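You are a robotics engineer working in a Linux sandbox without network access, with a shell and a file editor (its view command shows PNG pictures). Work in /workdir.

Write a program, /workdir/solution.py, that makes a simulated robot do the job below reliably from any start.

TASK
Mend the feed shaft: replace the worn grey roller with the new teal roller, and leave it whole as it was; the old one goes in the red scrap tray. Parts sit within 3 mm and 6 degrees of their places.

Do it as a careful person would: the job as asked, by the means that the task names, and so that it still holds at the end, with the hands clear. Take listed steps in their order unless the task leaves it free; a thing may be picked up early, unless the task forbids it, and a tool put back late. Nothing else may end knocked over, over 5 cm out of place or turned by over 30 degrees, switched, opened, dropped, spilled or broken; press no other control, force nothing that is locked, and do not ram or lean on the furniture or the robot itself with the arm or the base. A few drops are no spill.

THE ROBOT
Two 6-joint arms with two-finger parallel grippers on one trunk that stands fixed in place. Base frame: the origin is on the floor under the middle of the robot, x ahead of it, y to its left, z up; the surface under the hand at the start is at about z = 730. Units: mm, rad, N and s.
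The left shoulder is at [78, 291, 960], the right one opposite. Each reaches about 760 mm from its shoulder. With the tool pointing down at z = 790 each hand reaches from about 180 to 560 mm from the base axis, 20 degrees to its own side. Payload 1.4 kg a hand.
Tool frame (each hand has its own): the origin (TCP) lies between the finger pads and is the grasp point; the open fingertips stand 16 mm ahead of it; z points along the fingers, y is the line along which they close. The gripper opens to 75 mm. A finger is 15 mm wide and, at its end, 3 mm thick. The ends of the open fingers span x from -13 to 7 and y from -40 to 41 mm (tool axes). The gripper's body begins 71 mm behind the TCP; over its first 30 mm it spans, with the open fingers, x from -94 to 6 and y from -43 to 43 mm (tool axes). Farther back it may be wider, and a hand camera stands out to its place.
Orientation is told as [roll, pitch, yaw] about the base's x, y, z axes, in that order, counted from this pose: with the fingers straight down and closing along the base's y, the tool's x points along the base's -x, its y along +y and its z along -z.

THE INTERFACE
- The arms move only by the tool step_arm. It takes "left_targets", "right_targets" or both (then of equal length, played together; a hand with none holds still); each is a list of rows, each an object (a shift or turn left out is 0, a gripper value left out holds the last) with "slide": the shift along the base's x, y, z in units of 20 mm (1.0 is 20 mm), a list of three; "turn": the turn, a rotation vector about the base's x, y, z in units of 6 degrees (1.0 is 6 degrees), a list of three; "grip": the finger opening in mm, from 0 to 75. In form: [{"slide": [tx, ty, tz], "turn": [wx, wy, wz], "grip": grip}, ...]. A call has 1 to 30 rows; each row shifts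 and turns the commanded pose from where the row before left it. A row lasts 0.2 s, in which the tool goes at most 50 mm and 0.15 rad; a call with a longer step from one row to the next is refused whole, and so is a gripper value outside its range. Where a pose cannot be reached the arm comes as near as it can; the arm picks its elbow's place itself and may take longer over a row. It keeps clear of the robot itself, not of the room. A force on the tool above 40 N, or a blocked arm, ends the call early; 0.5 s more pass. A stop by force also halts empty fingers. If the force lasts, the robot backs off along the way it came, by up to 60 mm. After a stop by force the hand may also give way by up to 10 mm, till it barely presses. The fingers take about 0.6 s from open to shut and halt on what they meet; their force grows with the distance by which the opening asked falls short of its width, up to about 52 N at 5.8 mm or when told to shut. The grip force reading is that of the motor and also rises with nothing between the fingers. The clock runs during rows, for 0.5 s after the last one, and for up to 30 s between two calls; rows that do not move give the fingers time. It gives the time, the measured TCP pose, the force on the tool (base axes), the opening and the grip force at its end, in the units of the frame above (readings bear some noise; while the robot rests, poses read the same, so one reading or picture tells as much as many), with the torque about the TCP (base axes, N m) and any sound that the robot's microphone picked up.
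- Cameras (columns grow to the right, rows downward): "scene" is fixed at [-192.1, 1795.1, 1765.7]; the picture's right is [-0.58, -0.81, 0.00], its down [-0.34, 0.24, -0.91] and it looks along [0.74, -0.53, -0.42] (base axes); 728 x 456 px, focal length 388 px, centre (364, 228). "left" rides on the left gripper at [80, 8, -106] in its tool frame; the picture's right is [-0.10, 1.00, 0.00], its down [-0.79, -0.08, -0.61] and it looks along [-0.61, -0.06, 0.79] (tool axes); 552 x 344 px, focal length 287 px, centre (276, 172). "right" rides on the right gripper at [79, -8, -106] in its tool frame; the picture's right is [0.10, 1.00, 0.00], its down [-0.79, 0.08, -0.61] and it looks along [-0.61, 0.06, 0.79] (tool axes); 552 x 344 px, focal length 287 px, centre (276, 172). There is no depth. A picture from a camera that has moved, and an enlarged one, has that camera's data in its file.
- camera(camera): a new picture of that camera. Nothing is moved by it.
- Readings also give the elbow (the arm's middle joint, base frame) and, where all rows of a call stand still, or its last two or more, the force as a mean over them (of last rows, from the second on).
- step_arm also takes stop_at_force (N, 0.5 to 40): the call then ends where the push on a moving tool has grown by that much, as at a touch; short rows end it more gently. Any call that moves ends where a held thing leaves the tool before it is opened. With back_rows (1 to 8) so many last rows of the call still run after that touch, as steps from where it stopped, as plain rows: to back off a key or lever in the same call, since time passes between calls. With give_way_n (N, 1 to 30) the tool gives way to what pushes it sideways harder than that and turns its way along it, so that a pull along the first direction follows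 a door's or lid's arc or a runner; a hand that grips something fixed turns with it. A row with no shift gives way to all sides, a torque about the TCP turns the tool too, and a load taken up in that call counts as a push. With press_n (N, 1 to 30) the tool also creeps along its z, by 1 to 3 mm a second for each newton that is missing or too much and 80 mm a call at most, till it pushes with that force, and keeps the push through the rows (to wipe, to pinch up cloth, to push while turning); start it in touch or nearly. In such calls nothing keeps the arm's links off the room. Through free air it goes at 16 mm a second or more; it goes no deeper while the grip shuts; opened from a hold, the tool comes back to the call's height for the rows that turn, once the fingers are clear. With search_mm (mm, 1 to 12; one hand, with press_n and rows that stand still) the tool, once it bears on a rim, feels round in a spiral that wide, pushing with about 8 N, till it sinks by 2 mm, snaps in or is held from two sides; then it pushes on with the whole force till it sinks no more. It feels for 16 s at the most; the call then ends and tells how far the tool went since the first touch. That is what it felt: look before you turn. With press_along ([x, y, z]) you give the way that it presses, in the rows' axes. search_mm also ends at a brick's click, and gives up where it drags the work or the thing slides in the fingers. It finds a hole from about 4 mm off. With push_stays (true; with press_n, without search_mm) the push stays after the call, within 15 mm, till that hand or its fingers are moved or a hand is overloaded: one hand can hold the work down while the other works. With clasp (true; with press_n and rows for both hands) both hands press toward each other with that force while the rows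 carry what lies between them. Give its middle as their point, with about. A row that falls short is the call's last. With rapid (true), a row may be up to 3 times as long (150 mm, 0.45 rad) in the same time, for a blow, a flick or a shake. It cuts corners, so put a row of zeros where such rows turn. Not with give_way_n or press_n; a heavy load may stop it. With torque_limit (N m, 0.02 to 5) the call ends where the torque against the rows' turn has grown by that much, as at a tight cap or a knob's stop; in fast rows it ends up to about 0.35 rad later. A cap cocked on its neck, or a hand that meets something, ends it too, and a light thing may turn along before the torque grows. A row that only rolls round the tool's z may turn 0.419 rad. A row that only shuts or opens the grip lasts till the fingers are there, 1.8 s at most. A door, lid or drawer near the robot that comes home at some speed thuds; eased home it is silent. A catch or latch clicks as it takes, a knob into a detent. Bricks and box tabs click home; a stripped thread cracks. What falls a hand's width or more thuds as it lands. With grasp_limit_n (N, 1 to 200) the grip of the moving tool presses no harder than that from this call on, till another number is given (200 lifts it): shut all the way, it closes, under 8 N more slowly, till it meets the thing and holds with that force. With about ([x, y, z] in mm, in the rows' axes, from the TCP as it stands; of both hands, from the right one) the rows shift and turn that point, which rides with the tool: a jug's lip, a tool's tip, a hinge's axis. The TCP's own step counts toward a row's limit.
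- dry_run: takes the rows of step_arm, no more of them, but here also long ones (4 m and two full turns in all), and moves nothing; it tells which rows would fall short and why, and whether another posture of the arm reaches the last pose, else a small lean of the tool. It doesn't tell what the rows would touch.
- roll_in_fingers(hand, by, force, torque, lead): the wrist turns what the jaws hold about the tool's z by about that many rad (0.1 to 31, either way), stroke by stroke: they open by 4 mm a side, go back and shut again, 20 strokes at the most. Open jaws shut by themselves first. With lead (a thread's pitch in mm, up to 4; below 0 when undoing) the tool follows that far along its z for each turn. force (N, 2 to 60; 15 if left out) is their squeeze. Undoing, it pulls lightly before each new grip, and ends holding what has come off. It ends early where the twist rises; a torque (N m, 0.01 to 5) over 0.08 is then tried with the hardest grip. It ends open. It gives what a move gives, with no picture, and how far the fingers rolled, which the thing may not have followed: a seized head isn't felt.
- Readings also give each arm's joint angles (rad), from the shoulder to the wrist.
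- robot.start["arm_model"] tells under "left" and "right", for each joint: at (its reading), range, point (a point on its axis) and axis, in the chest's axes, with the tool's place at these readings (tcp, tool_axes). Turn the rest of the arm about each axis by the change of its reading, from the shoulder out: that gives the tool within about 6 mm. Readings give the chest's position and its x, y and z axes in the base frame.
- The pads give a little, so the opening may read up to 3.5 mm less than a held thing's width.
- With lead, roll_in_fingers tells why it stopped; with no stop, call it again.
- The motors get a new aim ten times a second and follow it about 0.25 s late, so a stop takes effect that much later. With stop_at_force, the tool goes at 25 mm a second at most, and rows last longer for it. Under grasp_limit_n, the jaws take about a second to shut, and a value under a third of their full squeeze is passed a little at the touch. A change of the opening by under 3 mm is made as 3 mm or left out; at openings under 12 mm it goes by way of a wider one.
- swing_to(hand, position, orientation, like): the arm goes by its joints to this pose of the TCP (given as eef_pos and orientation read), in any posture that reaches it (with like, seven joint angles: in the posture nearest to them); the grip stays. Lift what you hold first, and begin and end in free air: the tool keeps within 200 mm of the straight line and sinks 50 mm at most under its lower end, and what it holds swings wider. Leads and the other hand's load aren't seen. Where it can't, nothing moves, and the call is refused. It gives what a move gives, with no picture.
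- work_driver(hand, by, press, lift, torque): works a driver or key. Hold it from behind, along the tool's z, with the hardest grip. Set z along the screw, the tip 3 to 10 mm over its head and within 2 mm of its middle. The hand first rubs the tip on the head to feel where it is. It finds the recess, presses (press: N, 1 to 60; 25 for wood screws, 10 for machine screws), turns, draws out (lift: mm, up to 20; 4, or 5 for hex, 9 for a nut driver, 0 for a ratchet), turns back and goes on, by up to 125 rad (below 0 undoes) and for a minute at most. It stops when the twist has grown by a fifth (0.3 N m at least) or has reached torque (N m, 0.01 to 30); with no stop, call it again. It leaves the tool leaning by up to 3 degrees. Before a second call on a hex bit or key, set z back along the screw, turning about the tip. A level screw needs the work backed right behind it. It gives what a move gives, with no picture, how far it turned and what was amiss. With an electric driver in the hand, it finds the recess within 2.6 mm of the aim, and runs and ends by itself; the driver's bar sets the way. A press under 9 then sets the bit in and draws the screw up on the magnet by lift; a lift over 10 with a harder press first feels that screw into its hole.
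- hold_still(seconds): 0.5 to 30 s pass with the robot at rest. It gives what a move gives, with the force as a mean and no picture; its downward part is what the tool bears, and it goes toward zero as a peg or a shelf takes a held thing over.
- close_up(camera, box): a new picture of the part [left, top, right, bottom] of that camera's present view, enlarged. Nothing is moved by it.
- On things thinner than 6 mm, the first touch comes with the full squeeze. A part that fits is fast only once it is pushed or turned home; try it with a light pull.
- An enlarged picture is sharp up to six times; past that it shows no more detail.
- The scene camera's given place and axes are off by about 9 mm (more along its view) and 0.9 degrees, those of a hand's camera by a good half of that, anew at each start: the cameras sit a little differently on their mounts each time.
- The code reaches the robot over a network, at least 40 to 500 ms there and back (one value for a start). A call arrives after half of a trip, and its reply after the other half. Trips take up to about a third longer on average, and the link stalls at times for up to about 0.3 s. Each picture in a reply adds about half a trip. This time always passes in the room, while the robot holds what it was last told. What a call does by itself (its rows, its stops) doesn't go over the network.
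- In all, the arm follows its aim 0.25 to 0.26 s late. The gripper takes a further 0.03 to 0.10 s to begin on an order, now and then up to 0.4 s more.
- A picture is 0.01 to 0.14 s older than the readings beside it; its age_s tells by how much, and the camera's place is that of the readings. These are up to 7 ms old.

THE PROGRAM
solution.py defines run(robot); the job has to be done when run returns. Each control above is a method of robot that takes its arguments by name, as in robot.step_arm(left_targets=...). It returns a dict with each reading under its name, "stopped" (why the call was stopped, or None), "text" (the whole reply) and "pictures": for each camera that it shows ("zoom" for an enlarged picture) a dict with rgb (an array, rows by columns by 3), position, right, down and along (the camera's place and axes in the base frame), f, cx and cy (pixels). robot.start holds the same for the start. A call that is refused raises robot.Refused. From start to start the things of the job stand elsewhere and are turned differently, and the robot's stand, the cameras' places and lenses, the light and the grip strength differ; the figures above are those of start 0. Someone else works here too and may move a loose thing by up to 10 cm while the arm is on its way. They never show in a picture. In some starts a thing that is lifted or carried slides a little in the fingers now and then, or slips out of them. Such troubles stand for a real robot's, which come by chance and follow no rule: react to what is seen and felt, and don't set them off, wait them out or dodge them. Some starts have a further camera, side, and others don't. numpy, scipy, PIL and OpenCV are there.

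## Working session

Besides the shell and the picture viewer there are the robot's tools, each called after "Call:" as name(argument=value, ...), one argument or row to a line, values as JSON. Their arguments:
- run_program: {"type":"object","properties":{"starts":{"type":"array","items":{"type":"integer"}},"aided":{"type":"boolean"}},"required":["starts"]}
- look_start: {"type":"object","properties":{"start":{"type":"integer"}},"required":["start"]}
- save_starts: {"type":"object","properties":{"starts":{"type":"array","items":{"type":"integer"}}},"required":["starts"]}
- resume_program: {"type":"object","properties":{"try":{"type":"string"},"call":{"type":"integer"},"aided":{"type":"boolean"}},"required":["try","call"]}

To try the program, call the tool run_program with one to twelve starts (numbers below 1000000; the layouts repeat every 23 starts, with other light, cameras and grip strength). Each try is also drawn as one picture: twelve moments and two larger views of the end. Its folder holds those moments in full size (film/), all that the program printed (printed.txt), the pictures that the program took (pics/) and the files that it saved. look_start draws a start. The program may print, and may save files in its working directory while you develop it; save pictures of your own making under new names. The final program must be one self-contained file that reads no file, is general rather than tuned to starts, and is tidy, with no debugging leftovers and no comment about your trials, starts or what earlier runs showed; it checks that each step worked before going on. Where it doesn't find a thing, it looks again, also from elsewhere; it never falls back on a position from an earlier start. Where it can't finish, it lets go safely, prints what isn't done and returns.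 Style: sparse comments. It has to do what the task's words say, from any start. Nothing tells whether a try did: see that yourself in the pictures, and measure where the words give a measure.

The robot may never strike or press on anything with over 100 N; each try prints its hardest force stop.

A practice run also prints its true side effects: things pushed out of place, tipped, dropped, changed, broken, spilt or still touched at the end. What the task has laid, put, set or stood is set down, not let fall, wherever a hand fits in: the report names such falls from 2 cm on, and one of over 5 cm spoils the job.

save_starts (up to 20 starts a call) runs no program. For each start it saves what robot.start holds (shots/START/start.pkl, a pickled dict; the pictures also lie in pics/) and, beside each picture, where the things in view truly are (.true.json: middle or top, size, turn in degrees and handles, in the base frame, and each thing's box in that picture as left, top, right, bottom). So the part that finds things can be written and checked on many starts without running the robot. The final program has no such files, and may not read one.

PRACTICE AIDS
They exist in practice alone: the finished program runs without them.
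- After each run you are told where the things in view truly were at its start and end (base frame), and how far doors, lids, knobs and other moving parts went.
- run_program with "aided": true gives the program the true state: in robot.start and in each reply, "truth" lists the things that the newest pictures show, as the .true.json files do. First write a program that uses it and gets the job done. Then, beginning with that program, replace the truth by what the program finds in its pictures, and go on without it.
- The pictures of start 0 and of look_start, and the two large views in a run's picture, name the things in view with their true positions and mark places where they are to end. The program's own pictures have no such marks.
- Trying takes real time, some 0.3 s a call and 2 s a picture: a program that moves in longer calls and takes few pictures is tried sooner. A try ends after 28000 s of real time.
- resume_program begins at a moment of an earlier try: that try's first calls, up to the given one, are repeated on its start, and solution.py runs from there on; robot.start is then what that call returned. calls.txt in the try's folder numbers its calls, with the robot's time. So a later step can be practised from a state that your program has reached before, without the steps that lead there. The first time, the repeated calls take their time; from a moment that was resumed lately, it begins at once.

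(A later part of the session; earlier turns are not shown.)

```bash
cd /workdir; cat src/c_sight.py
```

```text
HUES = {"red": (3, 12, 0.6), "yellow": (39, 14, 0.56), "teal": (168, 25, 0.35), "blue": (225, 18, 0.45)}


class View:
    """A picture with the place of its camera and the grippers that may hide things in it."""

    def __init__(self, picture, camera, blocks=()):
        self.rgb = picture["rgb"]
        self.size = np.array(self.rgb.shape[1::-1])
        self.focal = picture["f"]
        self.centre = np.array([picture["cx"], picture["cy"]]) - 0.5
        self.camera, self.blocks = camera, blocks
        self.smooth = cv2.GaussianBlur(np.float32(self.rgb), (0, 0), 0.8)

    def project(self, points):
        local = (points - self.camera.p) @ self.camera.R
        return self.centre + self.focal * local[..., :2] / np.maximum(local[..., 2:], 1)

    def ray(self, pixels):
        flat = (np.asarray(pixels, float) - self.centre) / self.focal
        return unit(np.concatenate([flat, np.ones_like(flat[..., :1])], -1) @ self.camera.R.T)

    def at_height(self, pixels, height):
        ray = self.ray(pixels)
        return self.camera.p + ray * (height - self.camera.p[2]) / np.minimum(ray[..., 2:], -1e-3)

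    def grain(self, point):
        """Millimetres to a pixel at a point."""
        return (point - self.camera.p) @ self.camera.axis / self.focal

    def shows(self, points, margin=0.4):
        pixels = self.project(points)
        seen = ((pixels > 3) & (pixels < self.size - 4)).all(-1)
        for planes in self.blocks:
            near = planes[:, :3] @ self.camera.p + planes[:, 3] - margin
            far = points[seen] @ planes[:, :3].T + (planes[:, 3] - margin)
            if ((near > 0) & (far > 0)).any(-1).all():
                continue
            cross = near / (near - far + 1e-9)
            enter, leave = np.where(far < near, cross, 0).max(-1), np.where(far > near, cross, 1).min(-1)
            seen[seen] = np.maximum(enter, 0) >= np.minimum(leave, 1)
        return seen

    def sample(self, image, pixels):
        rows = pixels.reshape(len(pixels), -1, 2).astype(np.float32)
        values = cv2.remap(image, rows, None, cv2.INTER_LINEAR, borderMode=cv2.BORDER_REPLICATE)
        return values.reshape(pixels.shape[:-1] + image.shape[2:])

    @cached_property
    def light(self):
        return 255 * (self.smooth / 255) ** 1.8

    @cached_property
    def slopes(self):
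        """Edge strength from 0 to 255 across each of eight directions."""
        image = cv2.GaussianBlur(16 * np.sqrt(np.float32(self.rgb) + 5), (0, 0), 1.5)
        dx, dy = cv2.Sobel(image, -1, 1, 0) / 8, cv2.Sobel(image, -1, 0, 1) / 8
        ways = np.float32(np.arange(8) * np.pi / 8)
        across = np.array([np.sqrt(cv2.transform((dx * np.cos(a) + dy * np.sin(a)) ** 2, np.ones((1, 3)))) for a in ways])
        strength = np.maximum(across - np.roll(across, 4, 0), 0)
        return np.pad(np.uint8(255 * strength / (strength + 5)), ((0, 0), (1, 1), (1, 1)))

    @cached_property
    def colours(self):
        hue, strength, value = cv2.split(cv2.cvtColor(self.smooth, cv2.COLOR_RGB2HSV))
        masks = {name: (np.abs((hue - middle + 180) % 360 - 180) < width) & (strength > least) & (value > 18)
                 for name, (middle, width, least) in HUES.items()}
        bright = np.percentile(value, 85)
        masks.update(black=value < 12 + 0.2 * bright, grey=strength < 0.4,
                     dark=(value < 25 + 0.5 * bright) & ((strength < 0.3) | (np.abs(hue - 225) < 50)))
        return {name: np.uint8(mask) for name, mask in masks.items()}

    @cached_property
    def oddness(self):
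        """How much each pixel stands out from the surface round it, from 0 to 1."""
        around = cv2.medianBlur(np.ascontiguousarray(self.rgb, np.uint8), 71)
        return np.tanh(2 * norm(np.log((self.smooth + 12) / (around + 12.0)))).astype(np.float32)

    def shifted(self, shift):
        view = copy(self)
        view.camera = self.camera + shift
        view.blocks = [np.c_[planes[:, :3], planes[:, 3] - planes[:, :3] @ shift] for planes in self.blocks]
        return view

    def normals(self, points, tangents):
        return unit(self.project(points + 0.1 * tangents) - self.project(points))[:, ::-1] * [-1, 1]

    def edges(self, points, tangents, reach):
        """Where the picture's edges lie next to predicted ones: pixels, normals and how clear they are."""
        pixels, normals = self.project(points), self.normals(points, tangents)
        steps = np.arange(-reach - 1, reach + 1.01, 0.5)
        line = pixels[:, None] + steps[:, None] * normals[:, None]
        beside = 2 * normals[:, None, ::-1] * [-1, 1]
        light = sum(self.sample(self.light, line + k * beside) for k in (-1, 0, 1)) / 3
        slope, steps = norm(light[:, 2:] - light[:, :-2]), steps[1:-1]
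        best = np.argmax(slope * np.exp(-0.8 * (steps / reach) ** 2), 1).clip(1, len(steps) - 2)
        before, peak, after = (slope[np.arange(len(best)), best + k] for k in (-1, 0, 1))
        offset = steps[best] + 0.5 * np.clip((before - after) / np.minimum(before - 2 * peak + after, -1e-6) / 2, -1, 1)
        level = light[np.arange(len(best)), best + 1].mean(-1)
        return pixels + offset[:, None] * normals, normals, peak ** 2 / (peak ** 2 + 2 + 0.5 * level)


def seen_edges(view, shape, pose, step):
    eye = pose.inv(view.camera.p)
    points, tangents = shape(eye, step) if callable(shape) else outline(shape, eye, step)
    seen = view.shows(pose(points))
    return points[seen], tangents[seen], seen.sum() / max(len(seen), 1)


def match(view, shape, pose, shifts=np.zeros((1, 3))):
    """How well the outline lies on the picture's edges for each shift of the pose."""
    points, tangents, _ = seen_edges(view, shape, pose, 5 * view.grain(pose.p))
    if len(points) < 6:
        return np.zeros(len(shifts))
    points = pose(points)
    normals = view.normals(points, tangents @ pose.R.T)
    way = np.round(np.arctan2(normals[:, 1], normals[:, 0]) * 8 / np.pi).astype(int) % 8
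    local, scores = np.float32(view.camera.inv(points).T[:, None]), []
    (column, row), rows = (view.centre + 1).tolist(), int(view.size[1]) + 2
    for some in np.array_split(np.float32(shifts @ view.camera.R), 1 + len(shifts) // 400):
        x, y, z = local + some.T[..., None]
        scale = float(view.focal) / np.maximum(z, 1)
        y = np.clip(y * scale + row, 0, rows - 1) + np.float32(way * rows)
        scores.append(cv2.remap(view.slopes.reshape(8 * rows, -1), x * scale + column, y, cv2.INTER_NEAREST).mean(1))
    return np.concatenate(scores) / 255


def grid(*spans):
    """All combinations of values from -reach to reach, for each (reach, step)."""
    axes = [np.arange(-int(reach / step), int(reach / step) + 1) * step for reach, step in spans]
    return np.stack(np.meshgrid(*axes, indexing="ij"), -1).reshape(-1, len(axes))


def hunt(view, shape, pose, reach, lean=0.0, middle=0.0):
    """The best match within reach of the pose, leaning by up to lean about a point at height middle."""
    pivot = pose(UP * middle)
    sight = swing(view.camera.axis, unit(pivot - view.camera.p)) @ view.camera.R
    step = 2 * view.grain(pivot)
    shifts = grid((reach, step), (reach, step), (min(reach, 14), 0.035 * norm(pivot - view.camera.p))) @ sight.T
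    best = (-1, pose)
    for turn in grid((lean, 0.06), (0, 1), (lean, 0.03)) @ sight.T:
        leaning = Pose(pivot, spin(turn) @ pose.R) * Pose(-UP * middle)
        scores = match(view, shape, leaning, shifts)
        if scores.max() > best[0]:
            best = scores.max(), leaning + shifts[scores.argmax()]
    return best[1]


class Fit(namedtuple("Fit", "pose quality share count")):
    """A pose, the share of its outline that lies on edges, the share in view, and the outline's length in points."""

    @property
    def evidence(self):
        return self.count * (self.quality - 0.25)


def fit(views, shape, pose, spread, reaches=(6, 4, 3, 2.5), prior=None, hinge=np.zeros(3)):
    """Refines a pose on the edges.

    spread is its doubt about the prior as (level, height, lean, turn); about the hinge it may swing freely.
    """
    prior = pose if prior is None else prior
    doubts = np.vstack([np.diag(np.array(spread, float)[[0, 0, 1, 2, 2, 3]]), np.r_[0, 0, 0, 0.15 * hinge]])
    doubts = doubts @ np.kron(np.eye(2), prior.R)
    stiffness = np.linalg.inv(doubts.T @ doubts)
    for reach in reaches:
        marks, shares = [], []
        for view in views:
            points, tangents, share = seen_edges(view, shape, pose, 3 * view.grain(pose.p))
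            shares.append(share)
            if len(points):
                marks.append((view, points, *view.edges(pose(points), tangents @ pose.R.T, reach)))
        if not marks:
            return Fit(pose, 0.0, 0.0, 0)
        clear = np.concatenate([mark[4] for mark in marks])
        for _ in range(3):
            misses, slopes = [], []
            for view, points, pixels, normals, _ in marks:
                local = (view.camera.inv * pose)(points)
                pull = np.c_[normals, -(normals * local[:, :2]).sum(1) / local[:, 2]] * view.focal / local[:, 2:]
                pull = pull @ view.camera.R.T @ pose.R
                misses.append(((view.project(pose(points)) - pixels) * normals).sum(1))
                slopes.append(np.c_[pull, np.cross(points, pull)])
            miss, slope = np.concatenate(misses), np.vstack(slopes)
            weighted = slope.T * clear / (1 + (3.5 * miss / reach) ** 2) ** 2
            away = prior.inv * pose
            pose = pose.nudged(-np.linalg.solve(weighted @ slope + stiffness,
                                                weighted @ miss + stiffness @ np.r_[away.p, spin_of(away.R)]))
    return Fit(pose, np.mean((np.abs(miss) < 1) & (clear > 0.3)), max(shares), len(miss))


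def colour_share(view, solids, pose, shifts=np.zeros((1, 3))):
    """How much of the solids shows their colours, for each shift of the pose."""
    shares = []
    for colour, points in patches(solids, pose.inv(view.camera.p)):
        points = pose(points)
        points = points[view.shows(points)] if len(shifts) == 1 else points
        if len(points):
            shares.append(view.sample(view.colours[colour], view.project(points + shifts[:, None])).mean(1))
    return np.mean(shares, 0) if shares else np.zeros(len(shifts))


def track(view, solids, pose, reach, spread, lean=0.0):
    """The pose of a thing that is expected within reach of a pose, or None if it isn't there."""
    middle = max(solid.high for solid in solids) / 2
    found = fit([view], solids, hunt(view, solids, pose, reach, lean, middle), spread, prior=pose)
    there = found.quality > 0.4 and found.share > 0.3 and colour_share(view, solids, found.pose)[0] > 0.55
    return found.pose if there else None


def search(views, solids, centre, reach, count=4):
    """The likeliest places within reach (x, y) of centre for a thing that stands at centre's height."""
    found = []
    for view, offset in product(views, grid((reach[0] + 30, 60), (reach[1] + 30, 60), (0, 1))):
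        pose = Pose(centre + offset)
        if view.grain(pose.p) < 0.1:
            continue
        step = max(1.5, 1.3 * view.grain(pose.p))
        shifts = grid((31, step), (31, step), (0, 1))
        shifts = shifts[view.shows(pose.p + shifts + UP * solids[0].high / 2)]
        shares = colour_share(view, solids, pose, shifts) if len(shifts) > 1 else np.zeros(1)
        if shares.max() > 0.4:
            scores = shares * (0.15 + match(view, solids, pose, shifts))
            found.append((scores.max(), pose.p + shifts[scores.argmax()]))
    places = []
    for _, place in sorted(found, key=lambda item: -item[0]):
        if all(norm(place - other) > 30 for other in places):
            places.append(place)
    return places[:count]


def likely_places(views, part, cells, weights, count=5):
    """The cells of a level grid, 3 mm apart, where the views agree that something like the part lies."""
    maps = []
    for view in views:
        signs = view.sample(view.oddness * view.colours[part.colour], view.project(cells))
        signs = cv2.GaussianBlur(signs, (0, 0), part.body.radius / 6)
        maps.append(np.ma.array(signs, mask=~view.shows(cells, margin=3)))
    maps = np.ma.array(maps)
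    scores = (np.ma.median(maps, 0) * np.where(maps.count(0) > 1, 1, 0.4)).filled(0) * weights
    places = []
    while len(places) < count and scores.max() > 0.02:
        places.append(cells.reshape(-1, 3)[scores.argmax()])
        scores[norm(cells - places[-1]) < 32] = 0
    return places


def blob(view, colour, point):
    """The pixels of the patch of a colour that best combines size and nearness to a point."""
    mask = cv2.morphologyEx(view.colours[colour], cv2.MORPH_OPEN, np.ones((3, 3), np.uint8))
    count, labels, stats, centres = cv2.connectedComponentsWithStats(mask)
    if count < 2:
        return None
    away = norm(centres[1:] - view.project(point)) * view.grain(point)
    return np.argwhere(labels == 1 + np.argmax(stats[1:, cv2.CC_STAT_AREA] / (1 + (away / 30) ** 2)))[:, ::-1]


def poses_by_silhouette(views, part, centre, count=8):
    """Poses, upright or not, whose silhouettes agree best with the part's coloured patches."""
    rim = section(part.body)[0][::5]
    corners = np.vstack([rim + UP * (z - part.length / 2) for z in (part.body.low, part.body.high)])
    leans = [spin(UP * 0)] + [spin(heading(way) * lean) for lean in rad(np.arange(10, 91, 10))
                              for way in rad(np.arange(0, 360, 15))]
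    turns = [spin(UP * yaw) for yaw in rad(np.arange(0, 360, 15 if part.flatted else 360))]
    axes = np.array([lean @ turn for lean in leans for turn in turns])
    ways = np.array([heading(angle)[:2] for angle in rad(np.arange(0, 360, 15))])
    for _ in range(2):
        misses, slopes = [], []
        for view in views:
            pixels = blob(view, part.colour, centre)
            if pixels is None:
                return []
            drawn = view.project(corners @ axes.transpose(0, 2, 1) + centre)
            misses.append(((pixels @ ways.T).max(0) - (drawn @ ways.T).max(1)) * view.grain(centre))
            slopes.append(ways @ (view.project(centre + np.eye(3)) - view.project(centre)).T * view.grain(centre))
        miss, slope = np.hstack(misses), np.vstack(slopes)
        centres = centre + miss @ np.linalg.pinv(slope).T
        order = np.argsort(np.abs(miss - (centres - centre) @ slope.T).mean(1))
        centre = centres[order[0]]
    chosen = []
    for index in order[:400]:
        if all(np.trace(axes[index].T @ axes[other]) < 2.85 for other in chosen):
            chosen.append(index)
    return [Pose(centres[index], axes[index]) * Pose(-part.middle) for index in chosen[:count]]


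def agree(views, part, poses, lean):
    """Fits one pose to several views, each of which has placed the part a little differently."""
    middles = np.array([fit([view], part.solids, pose, (6, 3, 0.02, 0.1)).pose(part.middle)
                        for view, pose in zip(views, poses)])
    rays = unit(middles - [view.camera.p for view in views])
    across = np.eye(3) - rays[:, :, None] * rays[:, None]
    middle = np.linalg.solve(across.sum(0) + 0.01 * np.eye(3),
                             np.einsum("nij,nj->i", across, middles) + 0.01 * middles.mean(0))
    misses = np.einsum("nij,nj->ni", across, middle - middles)
    views = [view.shifted(miss) for view, miss in zip(views, misses)]
    found = fit(views, part.solids, Pose(middle, poses[0].R) * Pose(-part.middle), (3, 3, lean, 0.15))
    shares = [colour_share(view, part.solids, found.pose)[0] for view in views]
    return found if norm(misses).max() < 5 and np.mean(shares) > 0.45 else None


def cross_check(eye, side_view, part, pose):
    """Corrects how far a part is from the eye that saw it by the bearing that a second camera has on it."""
    ray = unit(pose(part.middle) - eye)
    shifts = grid((12, 0.5), (4, 0.5)) @ [ray, UP]
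    best = pose + shifts[np.argmax(match(side_view, part.solids, pose, shifts) - (norm(shifts) / 40) ** 2)]
    seen = fit([side_view], part.solids, best, (0.5, 0.5, 0.001, 0.001), (3, 2.5)).pose.p
    across = np.cross(seen - side_view.camera.p, UP)
    pose += ray * ((seen - pose.p) @ across) / (ray @ across)
    return pose + UP * (seen - pose.p) / 2


def recognise(views, part, point):
    """The pose of a part that lies near a point in any way, or None."""
    guesses = []
    for axes in part.rests():
        poses = [hunt(view, part.solids, Pose(point, axes) * Pose(-part.middle), 20) for view in views]
        guesses.append((sum(match(view, part.solids, pose)[0] for view, pose in zip(views, poses)), poses))
    fits = [(agree(views, part, poses, 0.003), 0.25) for _, poses in sorted(guesses, key=lambda g: -g[0])[:8]]
    if part.colour != "grey":
        for pose in poses_by_silhouette(views, part, point):
            fits.append((agree(views, part, [hunt(view, part.solids, pose, 3) for view in views], 0.15), 0.33))
    fits = [(found.count * (found.quality - doubt), found.pose) for found, doubt in fits if found and found.quality > 0.42]
    return max(fits, key=lambda item: item[0])[1] if fits else None


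def best_turn(views, solids, poses):
    """The turn about its axis that best fits a keyed thing, given its pose in each view."""
    turns = rad(np.arange(0, 360, 5))
    scores = [sum(match(view, solids, pose * upright(UP * 0, turn))[0] for view, pose in zip(views, poses)) for turn in turns]
    return turns[np.argmax(scores)]


def inside(mask):
    """How many cells deep each cell lies in a mask; negative outside it."""
    depths = [cv2.distanceTransform(np.uint8(side), cv2.DIST_L2, 5) for side in (np.pad(mask, 1), ~np.pad(mask, 1))]
    return (depths[0] - depths[1])[1:-1, 1:-1]


class TableMap:
    """Where there is bare table, and where the wooden board lies."""
    REACH, STEP = (360, 520), 4
    WOOD = (0.16, -0.27)  # its red and blue against green, relative to the table's

    def __init__(self, views, stand):
        self.centre = stand.p
        shape = [2 * reach // self.STEP + 1 for reach in self.REACH]
        cells = (grid(*[(reach, self.STEP) for reach in self.REACH], (0, 1)) + stand.p).reshape(*shape, 3)
        apart = norm(cells - stand.p)
        looks, bare, wood = np.zeros([3, *shape])
        for view in views:
            steep = unit(cells - view.camera.p)[..., 2] < -0.3
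            seen = view.shows(cells, margin=4) & (apart > 62) & steep
            pixels = view.project(cells)
            logs = np.log(view.sample(view.smooth, pixels) + 12)
            tint = logs[..., ::2] - logs[..., 1:2]
            sample = tint[seen & (apart < 220) & (norm(tint) < 0.2)]
            if len(sample) > 200:
                tint -= np.median(sample, 0)
                looks += seen
                bare += seen & (norm(tint) < 0.15) & (view.sample(view.slopes.max(0)[1:-1, 1:-1], pixels) < 140)
                wood += seen & (norm(tint - self.WOOD) < 0.1)
        labels = cv2.connectedComponents(np.uint8((bare > 0.6 * looks) | (apart <= 70)), connectivity=4)[1]
        self.room = self.STEP * inside(labels == labels[shape[0] // 2, shape[1] // 2])
        self.board = self.STEP * inside(self.board_in(wood > 0.5 * looks))

    def board_in(self, mask):
        """The mask's biggest patch with its gaps filled, if it is about as big as the board."""
        mask = cv2.morphologyEx(np.uint8(mask), cv2.MORPH_OPEN, np.ones((4, 4), np.uint8))
        contours, filled = cv2.findContours(mask, cv2.RETR_EXTERNAL, cv2.CHAIN_APPROX_SIMPLE)[0], 0 * mask
        for patch in sorted(contours, key=cv2.contourArea)[-1:]:
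            if 10000 < cv2.contourArea(cv2.convexHull(patch)) * self.STEP ** 2 < 42000:
                cv2.fillConvexPoly(filled, cv2.convexHull(patch), 1)
        return filled > 0

    def at(self, points):
        """How far points lie inside the bare table and inside the board."""
        index = np.round(((points - self.centre)[..., :2] + self.REACH) / self.STEP).astype(int)
        index = tuple(np.clip(index, 0, np.array(self.room.shape) - 1).T)
        return self.room[index], self.board[index]
```

```bash
cd /workdir; cat src/d_hand.py
```

```text
Shot = namedtuple("Shot", "picture camera read q gap beside")


class Hand:
    def __init__(self, robot, side):
        start = robot.start
        self.robot, self.side, self.other = robot, side, None
        self.arm = Arm(start["arm_model"][side], Pose(start["chest position"], np.array(start["chest axes"]).T))
        self.shoulder = self.arm.points[0]
        self.offsets, self.lag, self.mount = np.zeros(6), np.zeros(6), Pose()
        self.note(start)
        self.command = self.read
        self.whole = self.load = self.seen = self.held = None
        self.heard, self.blocked = "", False
        self.home = Pose([260, np.sign(self.shoulder[1]) * 340, TABLE + 230], attitude(0, rad(10)))

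    def note(self, reply):
        side = self.side
        turn = Rotation.from_euler("xyz", reply[side + "_orientation"]).as_matrix()
        self.read = Pose(reply[side + "_eef_pos"], turn @ attitude(0, 0))
        self.q = np.array(reply[side + "_joint angles"])[JOINTS]
        self.gap, self.squeeze = reply[side + "_finger_gap"], reply[side + "_finger_force"]
        self.force = np.array(reply[side + "_ft_force"])

    def drift(self, q):
        """What takes the tool's pose as read to its pose in the world."""
        return self.arm.forward(q + self.offsets)[0] * self.arm.forward(q)[0].inv

    @property
    def pose(self):
        return self.drift(self.q) * self.read

    @property
    def lost_load(self):
        return self.load and self.gap < 6

    def yaw_to(self, point):
        return bearing((point - self.shoulder).T)

    def aim(self, goal, push=(0, 0, 0)):
        """The command that holds the tool at goal while it pushes with that force."""
        q = self.q + self.arm.inverse(goal)[0] - self.arm.inverse(self.pose)[0]
        tool, jacobian = self.arm.forward(q)
        bent = self.arm.forward(q + jacobian[:3].T @ push / 1000 / JOINT_STIFFNESS)[0]
        wanted = bent * tool.inv * self.drift(q).inv * goal
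        return Pose(wanted.p + self.lag[:3], spin(self.lag[3:]) @ wanted.R)

    def play(self, rows, **options):
        """Runs the rows and tells whether all of them were carried out."""
        for first in range(0, len(rows), 30):
            try:
                reply = self.robot.step_arm(**{self.side + "_targets": rows[first:first + 30]}, **options)
            except self.robot.Refused as refusal:
                self.rebase()
                raise Trouble(f"a move was refused: {refusal}") from None
            self.note(reply)
            self.other.note(reply)
            self.heard = reply["text"].partition("heard:")[2].partition("\n")[0]
            self.blocked = bool(reply["stopped"])
            done = not self.blocked and "out of reach" not in reply["text"]
            if not done:
                self.rebase()
            if self.lost_load:
                raise Trouble(f"the {self.load.name} slipped out of the {self.side} hand")
            if not done:
                return False
        return True

    def rebase(self):
        self.command = Pose(self.read.p + self.lag[:3], spin(self.lag[3:]) @ self.read.R)

    def move(self, *goals, step=40, push=(0, 0, 0), learn=0.4, rest=1, **options):
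        """Goes through the goals by at most step a row; learn is the share of the final miss to allow for later."""
        rows = []
        for goal in goals:
            command = self.aim(goal, push)
            shift, turn = command.p - self.command.p, spin_of(command.R @ self.command.R.T)
            count = int(max(norm(shift) / step, norm(turn) / 0.12)) + 1
            rows += [{"slide": (shift / count / 20).tolist(), "turn": (turn / count / rad(6)).tolist()}] * count
            self.command = command
        done = self.play(rows + [{}] * rest, **options)
        if done:
            lag = np.r_[self.command.p - self.read.p, spin_of(self.command.R @ self.read.R.T)]
            self.lag += learn * (lag - self.lag)
        return done

    def raised(self, pose, height):
        """The pose lifted to a height, with the fingers leaning out or in as far as the reach demands."""
        hinge = heading(self.yaw_to(pose.p) - np.pi / 2)
        place = pose.p + UP * max(height - pose.p[2], 0)
        poses = [Pose(place, spin(hinge * lean) @ pose.R) for lean in rad([0, 12, -15, 24, -30, 40, -45])]
        return next((pose for pose in poses if self.arm.reaches(pose, 0.06)), poses[0])

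    def travel(self, goal, alone=True):
        """Goes up, across above everything on the table, and down to the goal; alone, the other hand makes room."""
        if alone:
            self.other.withdraw()
        for _ in range(2):
            here = self.pose
            height = max(TABLE + 185, min(here.p[2], goal.p[2]))
            first, last = self.raised(here, height), self.raised(goal, height)
            route = [first, self.raised(first.toward(last, 0.5), height), last] * (not alike(here, goal, 60, 0.3))
            if self.move(*route, goal) or alike(self.pose, goal, 15, 0.1):
                return
            if self.blocked:
                break
        self.arm.missed = self.arm.missed[-3:] + [goal]
        raise Trouble(f"the {self.side} hand didn't get where it should")

    def withdraw(self):
        if norm(self.pose.p - self.home.p) > 30:
            self.travel(self.home, alone=False)

    def viewpoints(self, point, distance, turn):
        """Poses from which the camera sees a point clear of the fingers."""
        for share, pitch in product((1, 0.5, 0), rad([15, 25, 5, -5, 35, -15])):
            pose = looking_at(point, distance, self.yaw_to(point) + share * turn, pitch, rad(22))
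            if self.arm.reaches(pose):
                yield pose

    def approach(self, goal, back, within=1.4, tries=3):
        """Comes to the goal the same way at each try, so that the joints' friction can be allowed for."""
        for _ in range(tries):
            self.move(goal + back, step=15, learn=0, rest=0)
            self.move(goal, step=4, learn=0.7)
            if norm(self.pose.p - goal.p) < within:
                return

    def feel_down(self, force, depth=0, **options):
        """Lets the load sink as far as it goes under a light push."""
        self.play([{}] * min(3 + int(depth / 2.5), 30), press_n=force, press_along=[0, 0, -1], **options)
        self.rebase()

    def grip(self, opening, force=200):
        self.load = None
        self.play([{"grip": float(opening)}, {}, {}], grasp_limit_n=force)

    def close_on(self, part, place, width):
        self.grip(0)
        if not min(width, part.body.radius + part.body.flat) - 4.5 < self.gap < max(width, 2 * part.body.radius) + 2:
            self.grip(min(width + 20, 75))
            raise Trouble(f"the fingers missed the {part.name}")
        self.load = part
        self.seen = self.held = part.pinched(self.pose.inv * place, self.gap)

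    def carrying(self, place):
        """The tool pose that brings the load to a place."""
        return place * self.held.inv

    def touch_down(self, goal):
        """Lowers the load till it bears on something, and tells how far above the goal that was."""
        for force in (4, 6, 9):
            self.move(goal - 8 * UP, step=2, learn=0, rest=0, stop_at_force=force)
            if self.pose.p[2] - goal.p[2] < 3:
                break
        return self.pose.p[2] - goal.p[2]

    def slide(self, goal):
        """Moves the load along the shaft, easing it free where it binds."""
        way = unit(goal.p - self.pose.p)
        self.move(goal + way * min(5 - norm(goal.p - self.pose.p), 0), step=3, learn=0, rest=0)
        for attempt in range(6):
            if self.move(goal, step=5, learn=0, stop_at_force=6 + attempt):
                return
            here = goal - way * (norm(goal.p - self.pose.p) + 2)
            self.rock(here, way, rad(3))
        raise Trouble(f"the {self.load.name} sticks on the shaft")

    def rock(self, tool, axis, angle, **options):
        """Turns the load to and fro about its middle."""
        middle = (tool * self.held).p
        turns = [Pose(middle, spin(axis * angle * k)) * Pose(-middle) for k in (0, 1, -1, 0)]
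        self.move(*[turn * tool for turn in turns], step=2, learn=0, **options)

    def shoot(self, point=None, span=None):
        """A picture, enlarged to span millimetres from top to bottom round the point if one is given."""
        if point is None:
            self.whole = self.framed(self.robot.camera(camera=self.side)["pictures"][self.side])
            return self.whole
        whole = self.view(self.whole._replace(read=self.read, q=self.q), bare=True)
        half = whole.size / 2 * np.clip(span / whole.grain(point) / whole.size[1], 1 / 6, 1)
        middle = np.clip(whole.project(point), half, whole.size - half)
        box = np.round(np.r_[middle - half, middle + half]).astype(int).tolist()
        return self.framed(self.robot.close_up(camera=self.side, box=box)["pictures"]["zoom"])

    def framed(self, picture):
        axes = Rotation.from_matrix(np.array([picture[k] for k in ("right", "down", "along")]).T).as_matrix()
        return Shot(picture, self.read.inv * Pose(picture["position"], axes), self.read, self.q, self.gap,
                    (self.other.read, self.other.q, self.other.gap))

    def view(self, shot, bare=False):
        tool = self.drift(shot.q) * shot.read
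        read, q, gap = shot.beside
        blocks = [] if bare else gripper_blocks(tool, shot.gap)[1:] + gripper_blocks(self.other.drift(q) * read, gap)
        return View(shot.picture, tool * self.mount * shot.camera, blocks)

    def look(self, point=None, span=None):
        return self.view(self.shoot(point, span))

    def calibrate_mount(self, shots):
        """Finds where the camera truly sits from the outline of the fingers."""
        views = [View(shot.picture, shot.camera) for shot in shots]
        shape = partial(finger_outline, shots[0].gap)
        shifts = grid((14, 0.7), (14, 0.7), (18, 2)) @ views[0].camera.R.T
        widest = sorted(views, key=lambda view: view.focal)[:3]
        start = Pose(shifts[sum(match(view, shape, Pose(), shifts) for view in widest).argmax()])
        found = fit(views, shape, start, (5, 5, 0.006, 0.006), (4, 3, 2, 2))
        self.mount = found.pose.inv
        return found.quality


def calibrate_joints(hands, sightings, guess):
    """Finds the joint offsets that make all sightings (hand, shot, stand in tool axes) agree on one upright stand."""
    def misses(x):
        for hand, offsets in zip(hands, x[2:].reshape(-1, 6)):
            hand.offsets = offsets.copy()
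        middle = np.r_[x[:2], TABLE + 60]
        seen = [hand.drift(shot.q) * shot.read * stand for hand, shot, stand in sightings]
        return np.concatenate([np.r_[pose(60 * UP) - middle, 150 * pose.axis[:2]] for pose in seen] + [x[2:] / 0.05])

    start = np.r_[guess[:2], np.zeros(6 * len(hands))]
    best = least_squares(misses, start, loss="soft_l1", f_scale=1.5, x_scale=np.r_[1, 1, [0.003] * 6 * len(hands)]).x
    return np.r_[best[:2], TABLE], np.median(np.abs(misses(best)))
```

```bash
cd /workdir; cat src/e_cell.py src/f_plan.py
```

```text
class Cell:
    """What is known of the table, and the ways to find it out."""

    def __init__(self, robot):
        self.hands = self.left, self.right = Hand(robot, "left"), Hand(robot, "right")
        self.left.other, self.right.other = self.right, self.left
        self.stand = self.tray = self.table = None
        self.stack = [WORN] + MENDED[1:]
        self.places, self.last_seen = {}, {}
        self.setbacks = 0

    @property
    def variation(self):
        """From -1 to 1, another after each setback, so that a second look is from elsewhere."""
        return np.sin(2.4 * self.setbacks)

    def seat(self, part, height=None):
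        return self.stand * Pose(UP * (part.seat if height is None else height))

    def scan(self):
        """Pictures of the whole table, as (hand, shot)."""
        scans = []
        for hand in self.hands:
            side = np.sign(hand.shoulder[1])
            for yaw, pitch in ((15, 3), (25, 28), (-15, 20)):
                place = [290, side * (190 + 50 * self.variation), TABLE + 260]
                hand.travel(Pose(place, attitude(rad(-side * yaw), rad(pitch))))
                scans.append((hand, hand.shoot()))
        return scans

    def past_stand(self, view):
        """The view, told that the stand hides what lies behind it."""
        view.blocks.append(ConvexHull(grid((22, 22), (22, 22), (68, 68)) + self.stand.p + 68 * UP).equations)
        return view

    def survey(self):
        scans = self.scan()
        middle, reach = np.array([500, 0, TABLE]), (210, 360)
        for place in search([hand.view(shot) for hand, shot in scans], unkeyed(assembly(self.stack)), middle, reach):
            sightings = self.calibrate(place)
            if sightings:
                break
        else:
            raise Trouble("the feed shaft wasn't found")
        close = [hand.view(shot) for hand, shot, _ in sightings]
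        self.turn_stand(close, [hand.drift(shot.q) * shot.read * stand for hand, shot, stand in sightings])
        views = [self.past_stand(hand.view(shot)) for hand, shot in scans]
        self.table = TableMap(views + [self.past_stand(view) for view in close], self.stand)
        self.tray = self.tray_in(views, middle)
        for point in self.candidates(views, NEW)[:1]:
            self.last_seen[NEW] = point

    def calibrate(self, place):
        """Looks at the stand from several sides and calibrates both arms on it."""
        shape, sightings = unkeyed(assembly(self.stack)), []
        for hand in self.hands:
            shots, stand = [], Pose(place)
            for pitch, turn, back, height in ((8, 0, 130, 170), (29, 29, 110, 120), (46, 0, 130, 90),
                                              (29, -29, 110, 120), (29, 0, 90, 130)):
                yaw = hand.yaw_to(stand.p) + rad(turn + 10 * self.variation)
                goal = Pose(stand.p + height * UP - back * heading(yaw), attitude(yaw, rad(pitch)))
                if not hand.arm.reaches(goal, 0.05):
                    continue
                hand.move(goal) if shots else hand.travel(goal)
                shot = hand.shoot(stand(60 * UP), 210)
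                found = track(hand.view(shot), shape, stand, 25 if shots else 55, (30, 30, 0.1, 0.01), 0.06)
                if found:
                    shots.append(shot)
                    stand = found
                elif not shots:
                    break
            if len(shots) < 3:
                return None
            hand.calibrate_mount(shots)
            for shot in shots:
                found = track(hand.view(shot), shape, stand, 25, (30, 30, 0.1, 0.01), 0.06)
                sightings += [(hand, shot, shot.read.inv * found)] if found else []
        place, error = calibrate_joints(self.hands, sightings, place)
        if error > 1.5:
            raise Trouble("the views of the shaft don't agree")
        self.stand = Pose(place)
        return sightings

    def turn_stand(self, views, poses):
        """Finds which way the shaft's flat faces from the flat of the roller on it."""
        shape = assembly(self.stack)
        poses = [Pose(pose.p, swing(UP, pose.axis)) for pose in poses]
        turn = best_turn(views, [s if s.radius > s.flat > 5 else s._replace(edges="") for s in shape], poses)
        fits = [fit([view], shape, pose * upright(UP * 0, turn), (3, 3, 0.02, 0.2)) for view, pose in zip(views, poses)]
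        self.stand = upright(self.stand.p, turn + np.median([wrap(found.pose.yaw - turn) for found in fits]))

    def unknown_ground(self, points):
        """Which points are over something other than table, board or tray that may be tall, being far enough off."""
        room, board = self.table.at(points)
        far = norm(points[:, :2]) > norm(self.stand.p[:2]) - 20
        return far & (room < 4) & (board < -24) & ~self.over_tray(points, 40)

    def over_tray(self, points, margin):
        return np.zeros(len(points), bool) if self.tray is None else norm((points - self.tray)[:, :2]) < 60 + margin

    def clear_above(self, points):
        return not (self.unknown_ground(points) & (points[:, 2] < TABLE + 285)).any()

    def face(self, hand, point, turn=0.0, distance=330):
        """Brings the hand's camera to bear on a point from above, if it can."""
        for away in (distance, 410, 490):
            for pose in hand.viewpoints(point, away, rad(turn + 12 * self.variation)):
                if self.clear_above(pose(gripper_points(75))):
                    hand.travel(pose)
                    return True
        return False

    def sight_stand(self, hand):
        """Updates the stand's pose from a new picture, which it returns."""
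        view = hand.look(self.stand(62 * UP), 175)
        found = track(view, assembly(self.stack), upright([*self.stand.p[:2], TABLE], self.stand.yaw), 10,
                      (5, 3, 0.01, 0.001))
        if not found:
            raise Trouble("the shaft isn't where it was")
        self.stand = found
        return view

    def seated(self, view, part):
        solids = [solid for solid in part.solids if solid.edges != "o"]
        found = fit([view], solids, hunt(view, solids, self.seat(part), 2), (0.5, 1.5, 0.001, 0.05))
        near = norm(found.pose.p - self.seat(part).p) < 4
        return near and found.quality > 0.4 and colour_share(view, solids, found.pose)[0] > 0.5

    def find_stand(self):
        """Finds the stand again, and whether a missing part has come down its shaft."""
        hand, shape, old = self.left, unkeyed(assembly(self.stack)), np.r_[self.stand.p[:2], TABLE]
        views, poses = [], []
        for turn in (25, -25):
            self.face(hand, self.stand(70 * UP), turn, 290)
            places = [self.stand.p] if poses else [old] + search([hand.look()], shape, old, (120, 120), 2)
            for place in places:
                view = hand.look(place + 62 * UP, 190)
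                found = track(view, shape, upright(place, self.stand.yaw), 12, (10, 2, 0.01, 0.001))
                if found:
                    self.stand, views, poses = found, views + [view], poses + [found]
                    break
        if not poses:
            raise Trouble("the feed shaft wasn't found again")
        if self.stack and norm(self.stand.p - old) > 8:
            self.turn_stand(views, poses)
        for part in [WORN] + MENDED:
            if self.is_lost(part) and part.seat == MENDED[len(self.stack) % 5].seat and self.seated(views[-1], part):
                self.stack.append(part)

    def is_lost(self, part):
        return part not in [*self.stack, *self.places, self.left.load, self.right.load]

    @staticmethod
    def tray_in(views, near):
        """The middle of the scrap tray, from the view that shows it most completely."""
        best = (0.35, None)
        for view in views:
            pixels = blob(view, "red", near)
            if pixels is not None:
                points = view.at_height(pixels, TABLE + 20)[:, :2].astype(np.float32)
                centre, sides, _ = cv2.minAreaRect(points)
                best = min(best, (np.abs(np.array(sides) / 128 - 1).max(), np.r_[centre, TABLE + 4]), key=lambda b: b[0])
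        return best[1]

    def find_tray(self, hand):
        tray = self.tray
        for _ in range(3):
            if tray is None:
                tray = self.tray_in([owner.view(shot) for owner, shot in self.scan()], self.stand.p)
            if tray is not None and self.face(hand, tray, distance=380):
                expected, tray = tray, self.tray_in([hand.look()], tray)
                if tray is not None and norm(tray - expected) < 25:
                    self.tray = tray
                    return
        raise Trouble("the scrap tray wasn't found")

    def candidates(self, views, part):
        """Where the part may lie, the likeliest first."""
        cells = (grid((270, 3), (570, 3), (0, 1)) + [470, 0, TABLE]).reshape(181, -1, 3)
        weights = 1.0 * (norm(cells - self.stand.p) > (30 if part.colour in HUES else 50))
        weights *= np.min([norm((cells - hand.shoulder)[..., :2]) for hand in self.hands], 0) < 690
        for other, place in self.places.items():
            weights *= norm((cells - place(other.middle))[..., :2]) > other.body.radius + 8
        if part in self.last_seen:
            weights /= 1 + (norm((cells - self.last_seen[part])[..., :2]) / 130) ** 2
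        return likely_places(views, part, cells + (part.middle + 2 * UP), weights)

    def inspect(self, part, point):
        """Notes the part's pose if two views show it near the point."""
        views = []
        for hand in sorted(self.hands, key=lambda hand: norm(hand.shoulder - point)):
            for turn in (-30, 30):
                if len(views) < 2 and self.face(hand, point, turn):
                    view = self.past_stand(hand.look(point, 110))
                    views += [view] if view.shows(point[None])[0] else []
        found = recognise(views, part, point) if len(views) == 2 else None
        if found is None or not -12 < (found(part.corners)[:, 2] - TABLE).min() < 26:
            return False
        if part.keyed and not part.flatted and found.axis[2] > 0.9:
            view = hand.look(found(part.middle), 50)
            found = track(view, unkeyed(part.solids), found, 5, (3, 1, 0.001, 0.001)) or found
            found = found * upright(0 * UP, best_turn([view], part.solids, [found]))
        self.places[part] = found
        return True

    def find(self, part):
        """Looks for a part where it was last seen, then all over the table."""
        if part in self.last_seen and self.inspect(part, self.last_seen[part]):
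            return
        views = [self.past_stand(hand.view(shot)) for hand, shot in self.scan()]
        if not any(self.inspect(part, point) for point in self.candidates(views, part)):
            raise Trouble(f"the {part.name} wasn't found")

    def lose(self, part, point):
        self.places.pop(part, None)
        self.last_seen[part] = np.r_[point[:2], TABLE + 4] + part.middle
OPENING = 20  # how much wider than a part the fingers open

# the tool's pose in the part's frame, the part's width there, and a penalty for being off square
Grasp = namedtuple("Grasp", "tool width skew")


def grasps(part):
    """The ways of holding an upright part by its sides."""
    radius, flat = part.body.radius, part.body.flat

    def grasp(yaw, width, centre=0.0, skew=0.0):
        return Grasp(tip_at([centre, 0, part.hold] - 3 * heading(yaw), yaw, part.pitch), width, skew)

    if not part.flatted:
        return [grasp(yaw, 2 * radius) for yaw in rad(np.arange(0, 360, 10))]
    return ([grasp(rad(end + skew), 2 * radius, skew=rad(abs(skew)) / 4)
             for end in (0, 180) for skew in (-22, -11, 0, 11, 22)]
            + [grasp(rad(yaw), radius + flat, (flat - radius) / 2) for yaw in (-90, 90)])


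def loose_grasps(part, place):
    """The ways of taking a part by its sides or ends however it lies, with the fingertips just clear of the surface."""
    floor, middle = part.foot(place)[2], UP * (part.body.low + part.body.high) / 2
    lean = bearing(place.axis if abs(place.axis[2]) < 0.99 else place.R[:, 0])
    for yaw, pitch in product(lean + rad(np.arange(0, 360, 10)), rad([52, 45, 36, 25, 10, -10, -25])):
        axes = attitude(yaw, pitch)
        across = axes[:, 1] @ place.R
        if not 0.1 < abs(across[2]) < 0.995:
            extent = (part.corners - middle) @ across
            tool = Pose(place(middle + across * (extent.max() + extent.min()) / 2) - 9 * axes[:, 2], axes)
            tool += UP * max(floor + 2.5 - tool([TIP, TIP * [-1, 1, 1]])[:, 2].min(), 0)
            on_corner = part.flatted and 0.38 < abs(across[0]) < 0.99
            yield Grasp(place.inv * tool, np.ptp(extent), min(3 * abs(across[2]), 0.5) + 0.6 * on_corner)


def release_pitches(part, held, standing):
    """Tool pitches at which a part that is let go ends standing, or else on its side, as (its lean, pitch)."""
    if abs(held.axis[1]) > 0.7:
        return [] if standing else [(0, rad(25)), (0, rad(10))]
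    level, options = np.arctan2(-held.axis[0], -held.axis[2]), set()
    turns, leeway = ((0, 180)[:1 + part.reversible], 25) if standing else ((-90, 90), 7 if part is GEAR else 18)
    for best, (low, high) in product(wrap(level + rad(turns)), rad([(-38, 56), (-32, 50), (-26, 44), (-20, 38)])):
        options.add((abs(best - np.clip(best, low, high)), np.clip(best, low, high)))
    return sorted(option for option in options if option[0] < rad(leeway))


def facing(tool):
    """The yaw of a tool pose."""
    return bearing(tool.R[:, 1]) - np.pi / 2


def strain(hand, tool, lean=0.0):
    """How far a tool pose is turned from the arm's easiest yaw."""
    return abs(wrap(facing(tool) - hand.yaw_to(tool.p) - lean))


def stretch(hand, spots, yaws, pitch):
    """How far tool poses at these spots and yaws lie outside the arm's comfortable range."""
    ways = np.stack([np.cos(yaws), np.sin(yaws)], -1)
    wrist, camera = (spots[:, None, :2] + ways * (attitude(0, pitch) @ point)[0] for point in (WRIST, CAMERA))
    away = norm(wrist - hand.shoulder[:2])
    return np.max([away - 480 - 130 * min(pitch, 0), 240 - away, 240 - camera[..., 0], 0 * away], 0) / 40


def settled(part, axes):
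    """How a part comes to rest when it is let go so turned."""
    if part.reversible and axes[2, 2] < 0:
        axes = axes * [1, -1, -1]
    return swing(axes[:, 2], UP) @ axes if axes[2, 2] > 0.7 else axes


def stands(place):
    return place.axis[2] > np.cos(rad(8))


class Planner(Cell):
    def touches(self, points, margin, part=None):
        """Which points come within a margin of the loose things other than a part."""
        hit = self.over_tray(points, 8 + margin) & (points[:, 2] < TABLE + 38) & (part is not WORN)
        for other, place in self.places.items():
            if other is not part:
                near = norm((points - place(other.middle))[:, :2]) < other.body.radius + margin
                hit |= near & (points[:, 2] < place(other.corners)[:, 2].max() + 4 + margin)
        return hit

    def fits(self, hand, tool, gap, part, landing=False):
        """Whether the hand can come down to a pose without touching anything but the part; a landing needs more room."""
        if strain(hand, tool) > rad(80) or norm((tool.p - hand.other.home.p)[:2]) < 225:
            return False
        points, margin = tool(gripper_points(round(gap))), max(7 - 2 * self.setbacks, 1) + 5 * landing
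        height = points[:, 2] - TABLE
        apart = norm((points - self.stand.p)[:, :2]) - margin
        hit = (height < -4) | (apart < 22) & (height < 140 + margin) | (apart < 46) & (height < 20 + margin)
        hit |= self.touches(points, margin, part) & ~(self.over_tray(points, -12) & self.over_tray(tool.p[None], -12))
        room, board = self.table.at(points)
        if landing:
            hit |= (room < 4) & (height < np.where(board > -24, BOARD, 38)) | self.unknown_ground(points)
        else:
            hit |= (board > 0) & (height < BOARD - 3 - self.setbacks)
            hit |= self.unknown_ground(points) & (norm(points[:, :2]) > norm(tool.p[:2]) + 70)
        return (not hit.any() and hand.arm.reaches(tool, 0.14 if landing else 0.1)
                and hand.arm.reaches(tool + 60 * UP, 0.09 if landing else 0.05))

    def spots(self, part):
        """Free places on the table or the board, the handiest first."""
        spots = self.stand.p + grid((260, 14), (420, 14), (0, 1))
        room, board = self.table.at(spots)
        spots[:, 2] = TABLE + BOARD * (board > 0)
        room, apart = np.maximum(room, board - 4), norm(spots - self.stand.p)
        good = (room > part.body.radius + 16) & (apart > 88) & ~self.over_tray(spots, 35)
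        good &= (norm(spots[:, :2]) < norm(self.stand.p[:2]) + 40) | (board > 0)
        for other, place in self.places.items():
            if other is not part:
                good &= norm((spots - place(other.middle))[:, :2]) > max(56 - 4 * self.setbacks, 44)
        cost = apart - 3 * np.minimum(room, 55) + 0.3 * np.abs(norm((spots - self.left.shoulder)[:, :2]) - 450)
        return spots[good][np.argsort(cost[good])]

    def landings(self, hand, part, held, gap, pitch, spots):
        """Poses at which the hand, so pitched, can let go of a part that sits thus in its fingers."""
        options = sorted(product(range(len(spots)), range(-60, 61, 10)), key=lambda pair: pair[0] + pair[1] ** 2 / 50)
        for index, turn in options:
            spot = spots[index]
            place = part.resting(spot, attitude(hand.yaw_to(spot) + rad(turn), pitch) @ held.R)
            if self.fits(hand, place * held.inv, gap + OPENING, part, landing=len(spots) > 1):
                yield place

    def shaft_grasps(self, part, hands):
        """The hands and grasps that suit a part on the shaft, the easiest first."""
        options = []
        for hand, grasp in product(hands, grasps(part)):
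            lean = -np.sign(hand.shoulder[1]) * rad(10 + 15 * self.variation)
            options.append((strain(hand, self.seat(part) * grasp.tool, lean) + grasp.skew, hand, grasp))
        for cost, hand, grasp in sorted(options, key=lambda option: option[0]):
            tools = [self.seat(part, height) * grasp.tool for height in (part.seat, SHAFT_TOP + 30)]
            tools.append(tools[0] - 50 * heading(facing(tools[0])))
            if cost < rad(52) and all(hand.arm.reaches(tool) for tool in tools):
                yield hand, grasp

    def suiting(self, part):
        """The hands and grasps with which a part may go on to where it belongs."""
        if part is WORN:
            return [(self.left, grasp) for grasp in grasps(part)]
        return list(self.shaft_grasps(part, self.hands if part is NEW else [self.left]))

    def taker(self, part, place, suiting, limit=70):
        """The first of these hands and grasps that can take the part where it stands, and the part's pose."""
        options = [(hand, grasp, place) for hand, grasp in suiting if stands(place)]
        if not part.keyed:
            options = [(hand, grasp, upright(place.p, hand.yaw_to(place.p) + rad(turn) - facing(grasp.tool)))
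                       for hand, grasp, _ in options[:1] for turn in sorted(range(-70, 71, 10), key=abs)]
        for most, (hand, grasp, place) in product((40, limit), options):
            tool = place * grasp.tool
            if strain(hand, tool) < rad(most) and self.fits(hand, tool, grasp.width + OPENING, part):
                return hand, grasp, place
        return None

    def next_effort(self, part, axes, suiting, spots, yaws):
        """How awkward the next grasp is after letting go at each spot and yaw; axes is the part's turn at yaw zero."""
        standing = axes[2, 2] > 0.7
        if not standing:
            ways = [(hand, yaws + bearing(-end * axes[:, 2]), 0)
                    for hand in self.hands for end in (1, -1)[:1 + part.reversible]]
        elif part.keyed:
            ways = [(hand, yaws + facing(Pose(R=axes) * grasp.tool), grasp.skew) for hand, grasp in suiting]
        else:
            ways = [(self.left, 0 * yaws + self.left.yaw_to(spots)[:, None], 0)]
        return np.min([wrap(yaw - hand.yaw_to(spots)[:, None]) ** 2 + skew
                       + stretch(hand, spots, yaw, part.pitch if standing else rad(45)) for hand, yaw, skew in ways], 0)

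    def relays(self, part, source, suiting, standing):
        """The ways to move a part and leave it standing, or else lying, as (hand, grasp, landing); the easiest first."""
        spots, turns, options = self.spots(part), rad(np.arange(-70, 71, 10)), []
        spots = np.vstack([spots[:30:2], spots[30::3]])
        crowding = np.linspace(0, 0.4, len(spots))[:, None]
        for hand, grasp in product(self.hands, loose_grasps(part, source)):
            tool, pitches = source * grasp.tool, release_pitches(part, grasp.tool.inv, standing)
            if not pitches or not self.fits(hand, tool, grasp.width + OPENING, part):
                continue
            effort = 0.5 * strain(hand, tool) ** 2 + grasp.skew + 0.2 * abs(tool.axis[2] + 0.8) + crowding + 0.5 * turns ** 2
            yaws = hand.yaw_to(spots)[:, None] + turns
            for lean, pitch in pitches:
                axes = settled(part, attitude(0, pitch) @ grasp.tool.inv.R)
                costs = effort + 2 * (lean + stretch(hand, spots, yaws, pitch))
                costs += self.next_effort(part, axes, suiting, spots, yaws)
                options += [(row.min(), hand, grasp, spot, yaw[row.argmin()], pitch)
                            for row, spot, yaw in zip(costs, spots, yaws)]
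        for _, hand, grasp, spot, yaw, pitch in sorted(options, key=lambda option: option[0])[:6000]:
            place = part.resting(spot, attitude(yaw, pitch) @ grasp.tool.inv.R)
            if self.fits(hand, place * grasp.tool, grasp.width + OPENING, part, landing=True):
                yield hand, grasp, place

    def plan_relay(self, part):
        """A hand, grasp and landing after which the part can be taken where it belongs, or at least be stood up."""
        source, suiting = self.places[part], self.suiting(part)
        for standing in (True, False):
            first, tried = None, [source]
            for hand, grasp, place in islice(self.relays(part, source, suiting, standing), 400):
                rest = part.resting(part.foot(place), settled(part, place.R))
                if len(tried) > 30 or any(alike(rest, other, 25, 0.15) for other in tried):
                    continue
                if self.taker(part, rest, suiting, 55) if standing else any(self.relays(part, rest, suiting, True)):
                    return hand, grasp, place
                first, tried = first or (hand, grasp, place), tried + [rest]
            if first:
                return first
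        raise Trouble(f"the {part.name} is out of reach")

    def holding_pose(self, hand):
        """Where the hand's shut fingertips press on the stand's foot from the side."""
        for turn, pitch in product((0, 12, -10, 24, 36), (55, 45)):
            yaw = hand.yaw_to(self.stand.p) + rad(turn)
            axes = attitude(yaw, rad(pitch), rad(-90))
            tool = Pose(self.stand.p + (BASE_TOP + 2) * UP - 19 * heading(yaw) - 16 * axes[:, 2], axes)
            if hand.arm.reaches(tool, 0.05) and not self.touches((tool - 12 * heading(yaw))(gripper_points(0)), 8).any():
                return tool
        raise Trouble("the stand can't be held down")

    def lookout(self, hand, tools, gap):
        """A pose from which the other hand sees the shaft's tip from the side, clear of this one at these poses."""
        taken = KDTree(np.vstack([tool(gripper_points(round(gap))) for tool in tools]))
        for distance, spread, pitch in product((310, 350, 400), (75, 65, 85, 55, 100, 45), (28, 22, 38, 14)):
            yaw = facing(tools[0]) + np.sign(hand.shoulder[1]) * rad(spread)
            pose = looking_at(self.stand.p + 75 * UP, distance, yaw, rad(pitch), rad(42))
            points = pose(gripper_points(75))
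            if taken.query(points)[0].min() > 25 and self.clear_above(points) and hand.other.arm.reaches(pose, 0.05):
                return pose
        return None
```

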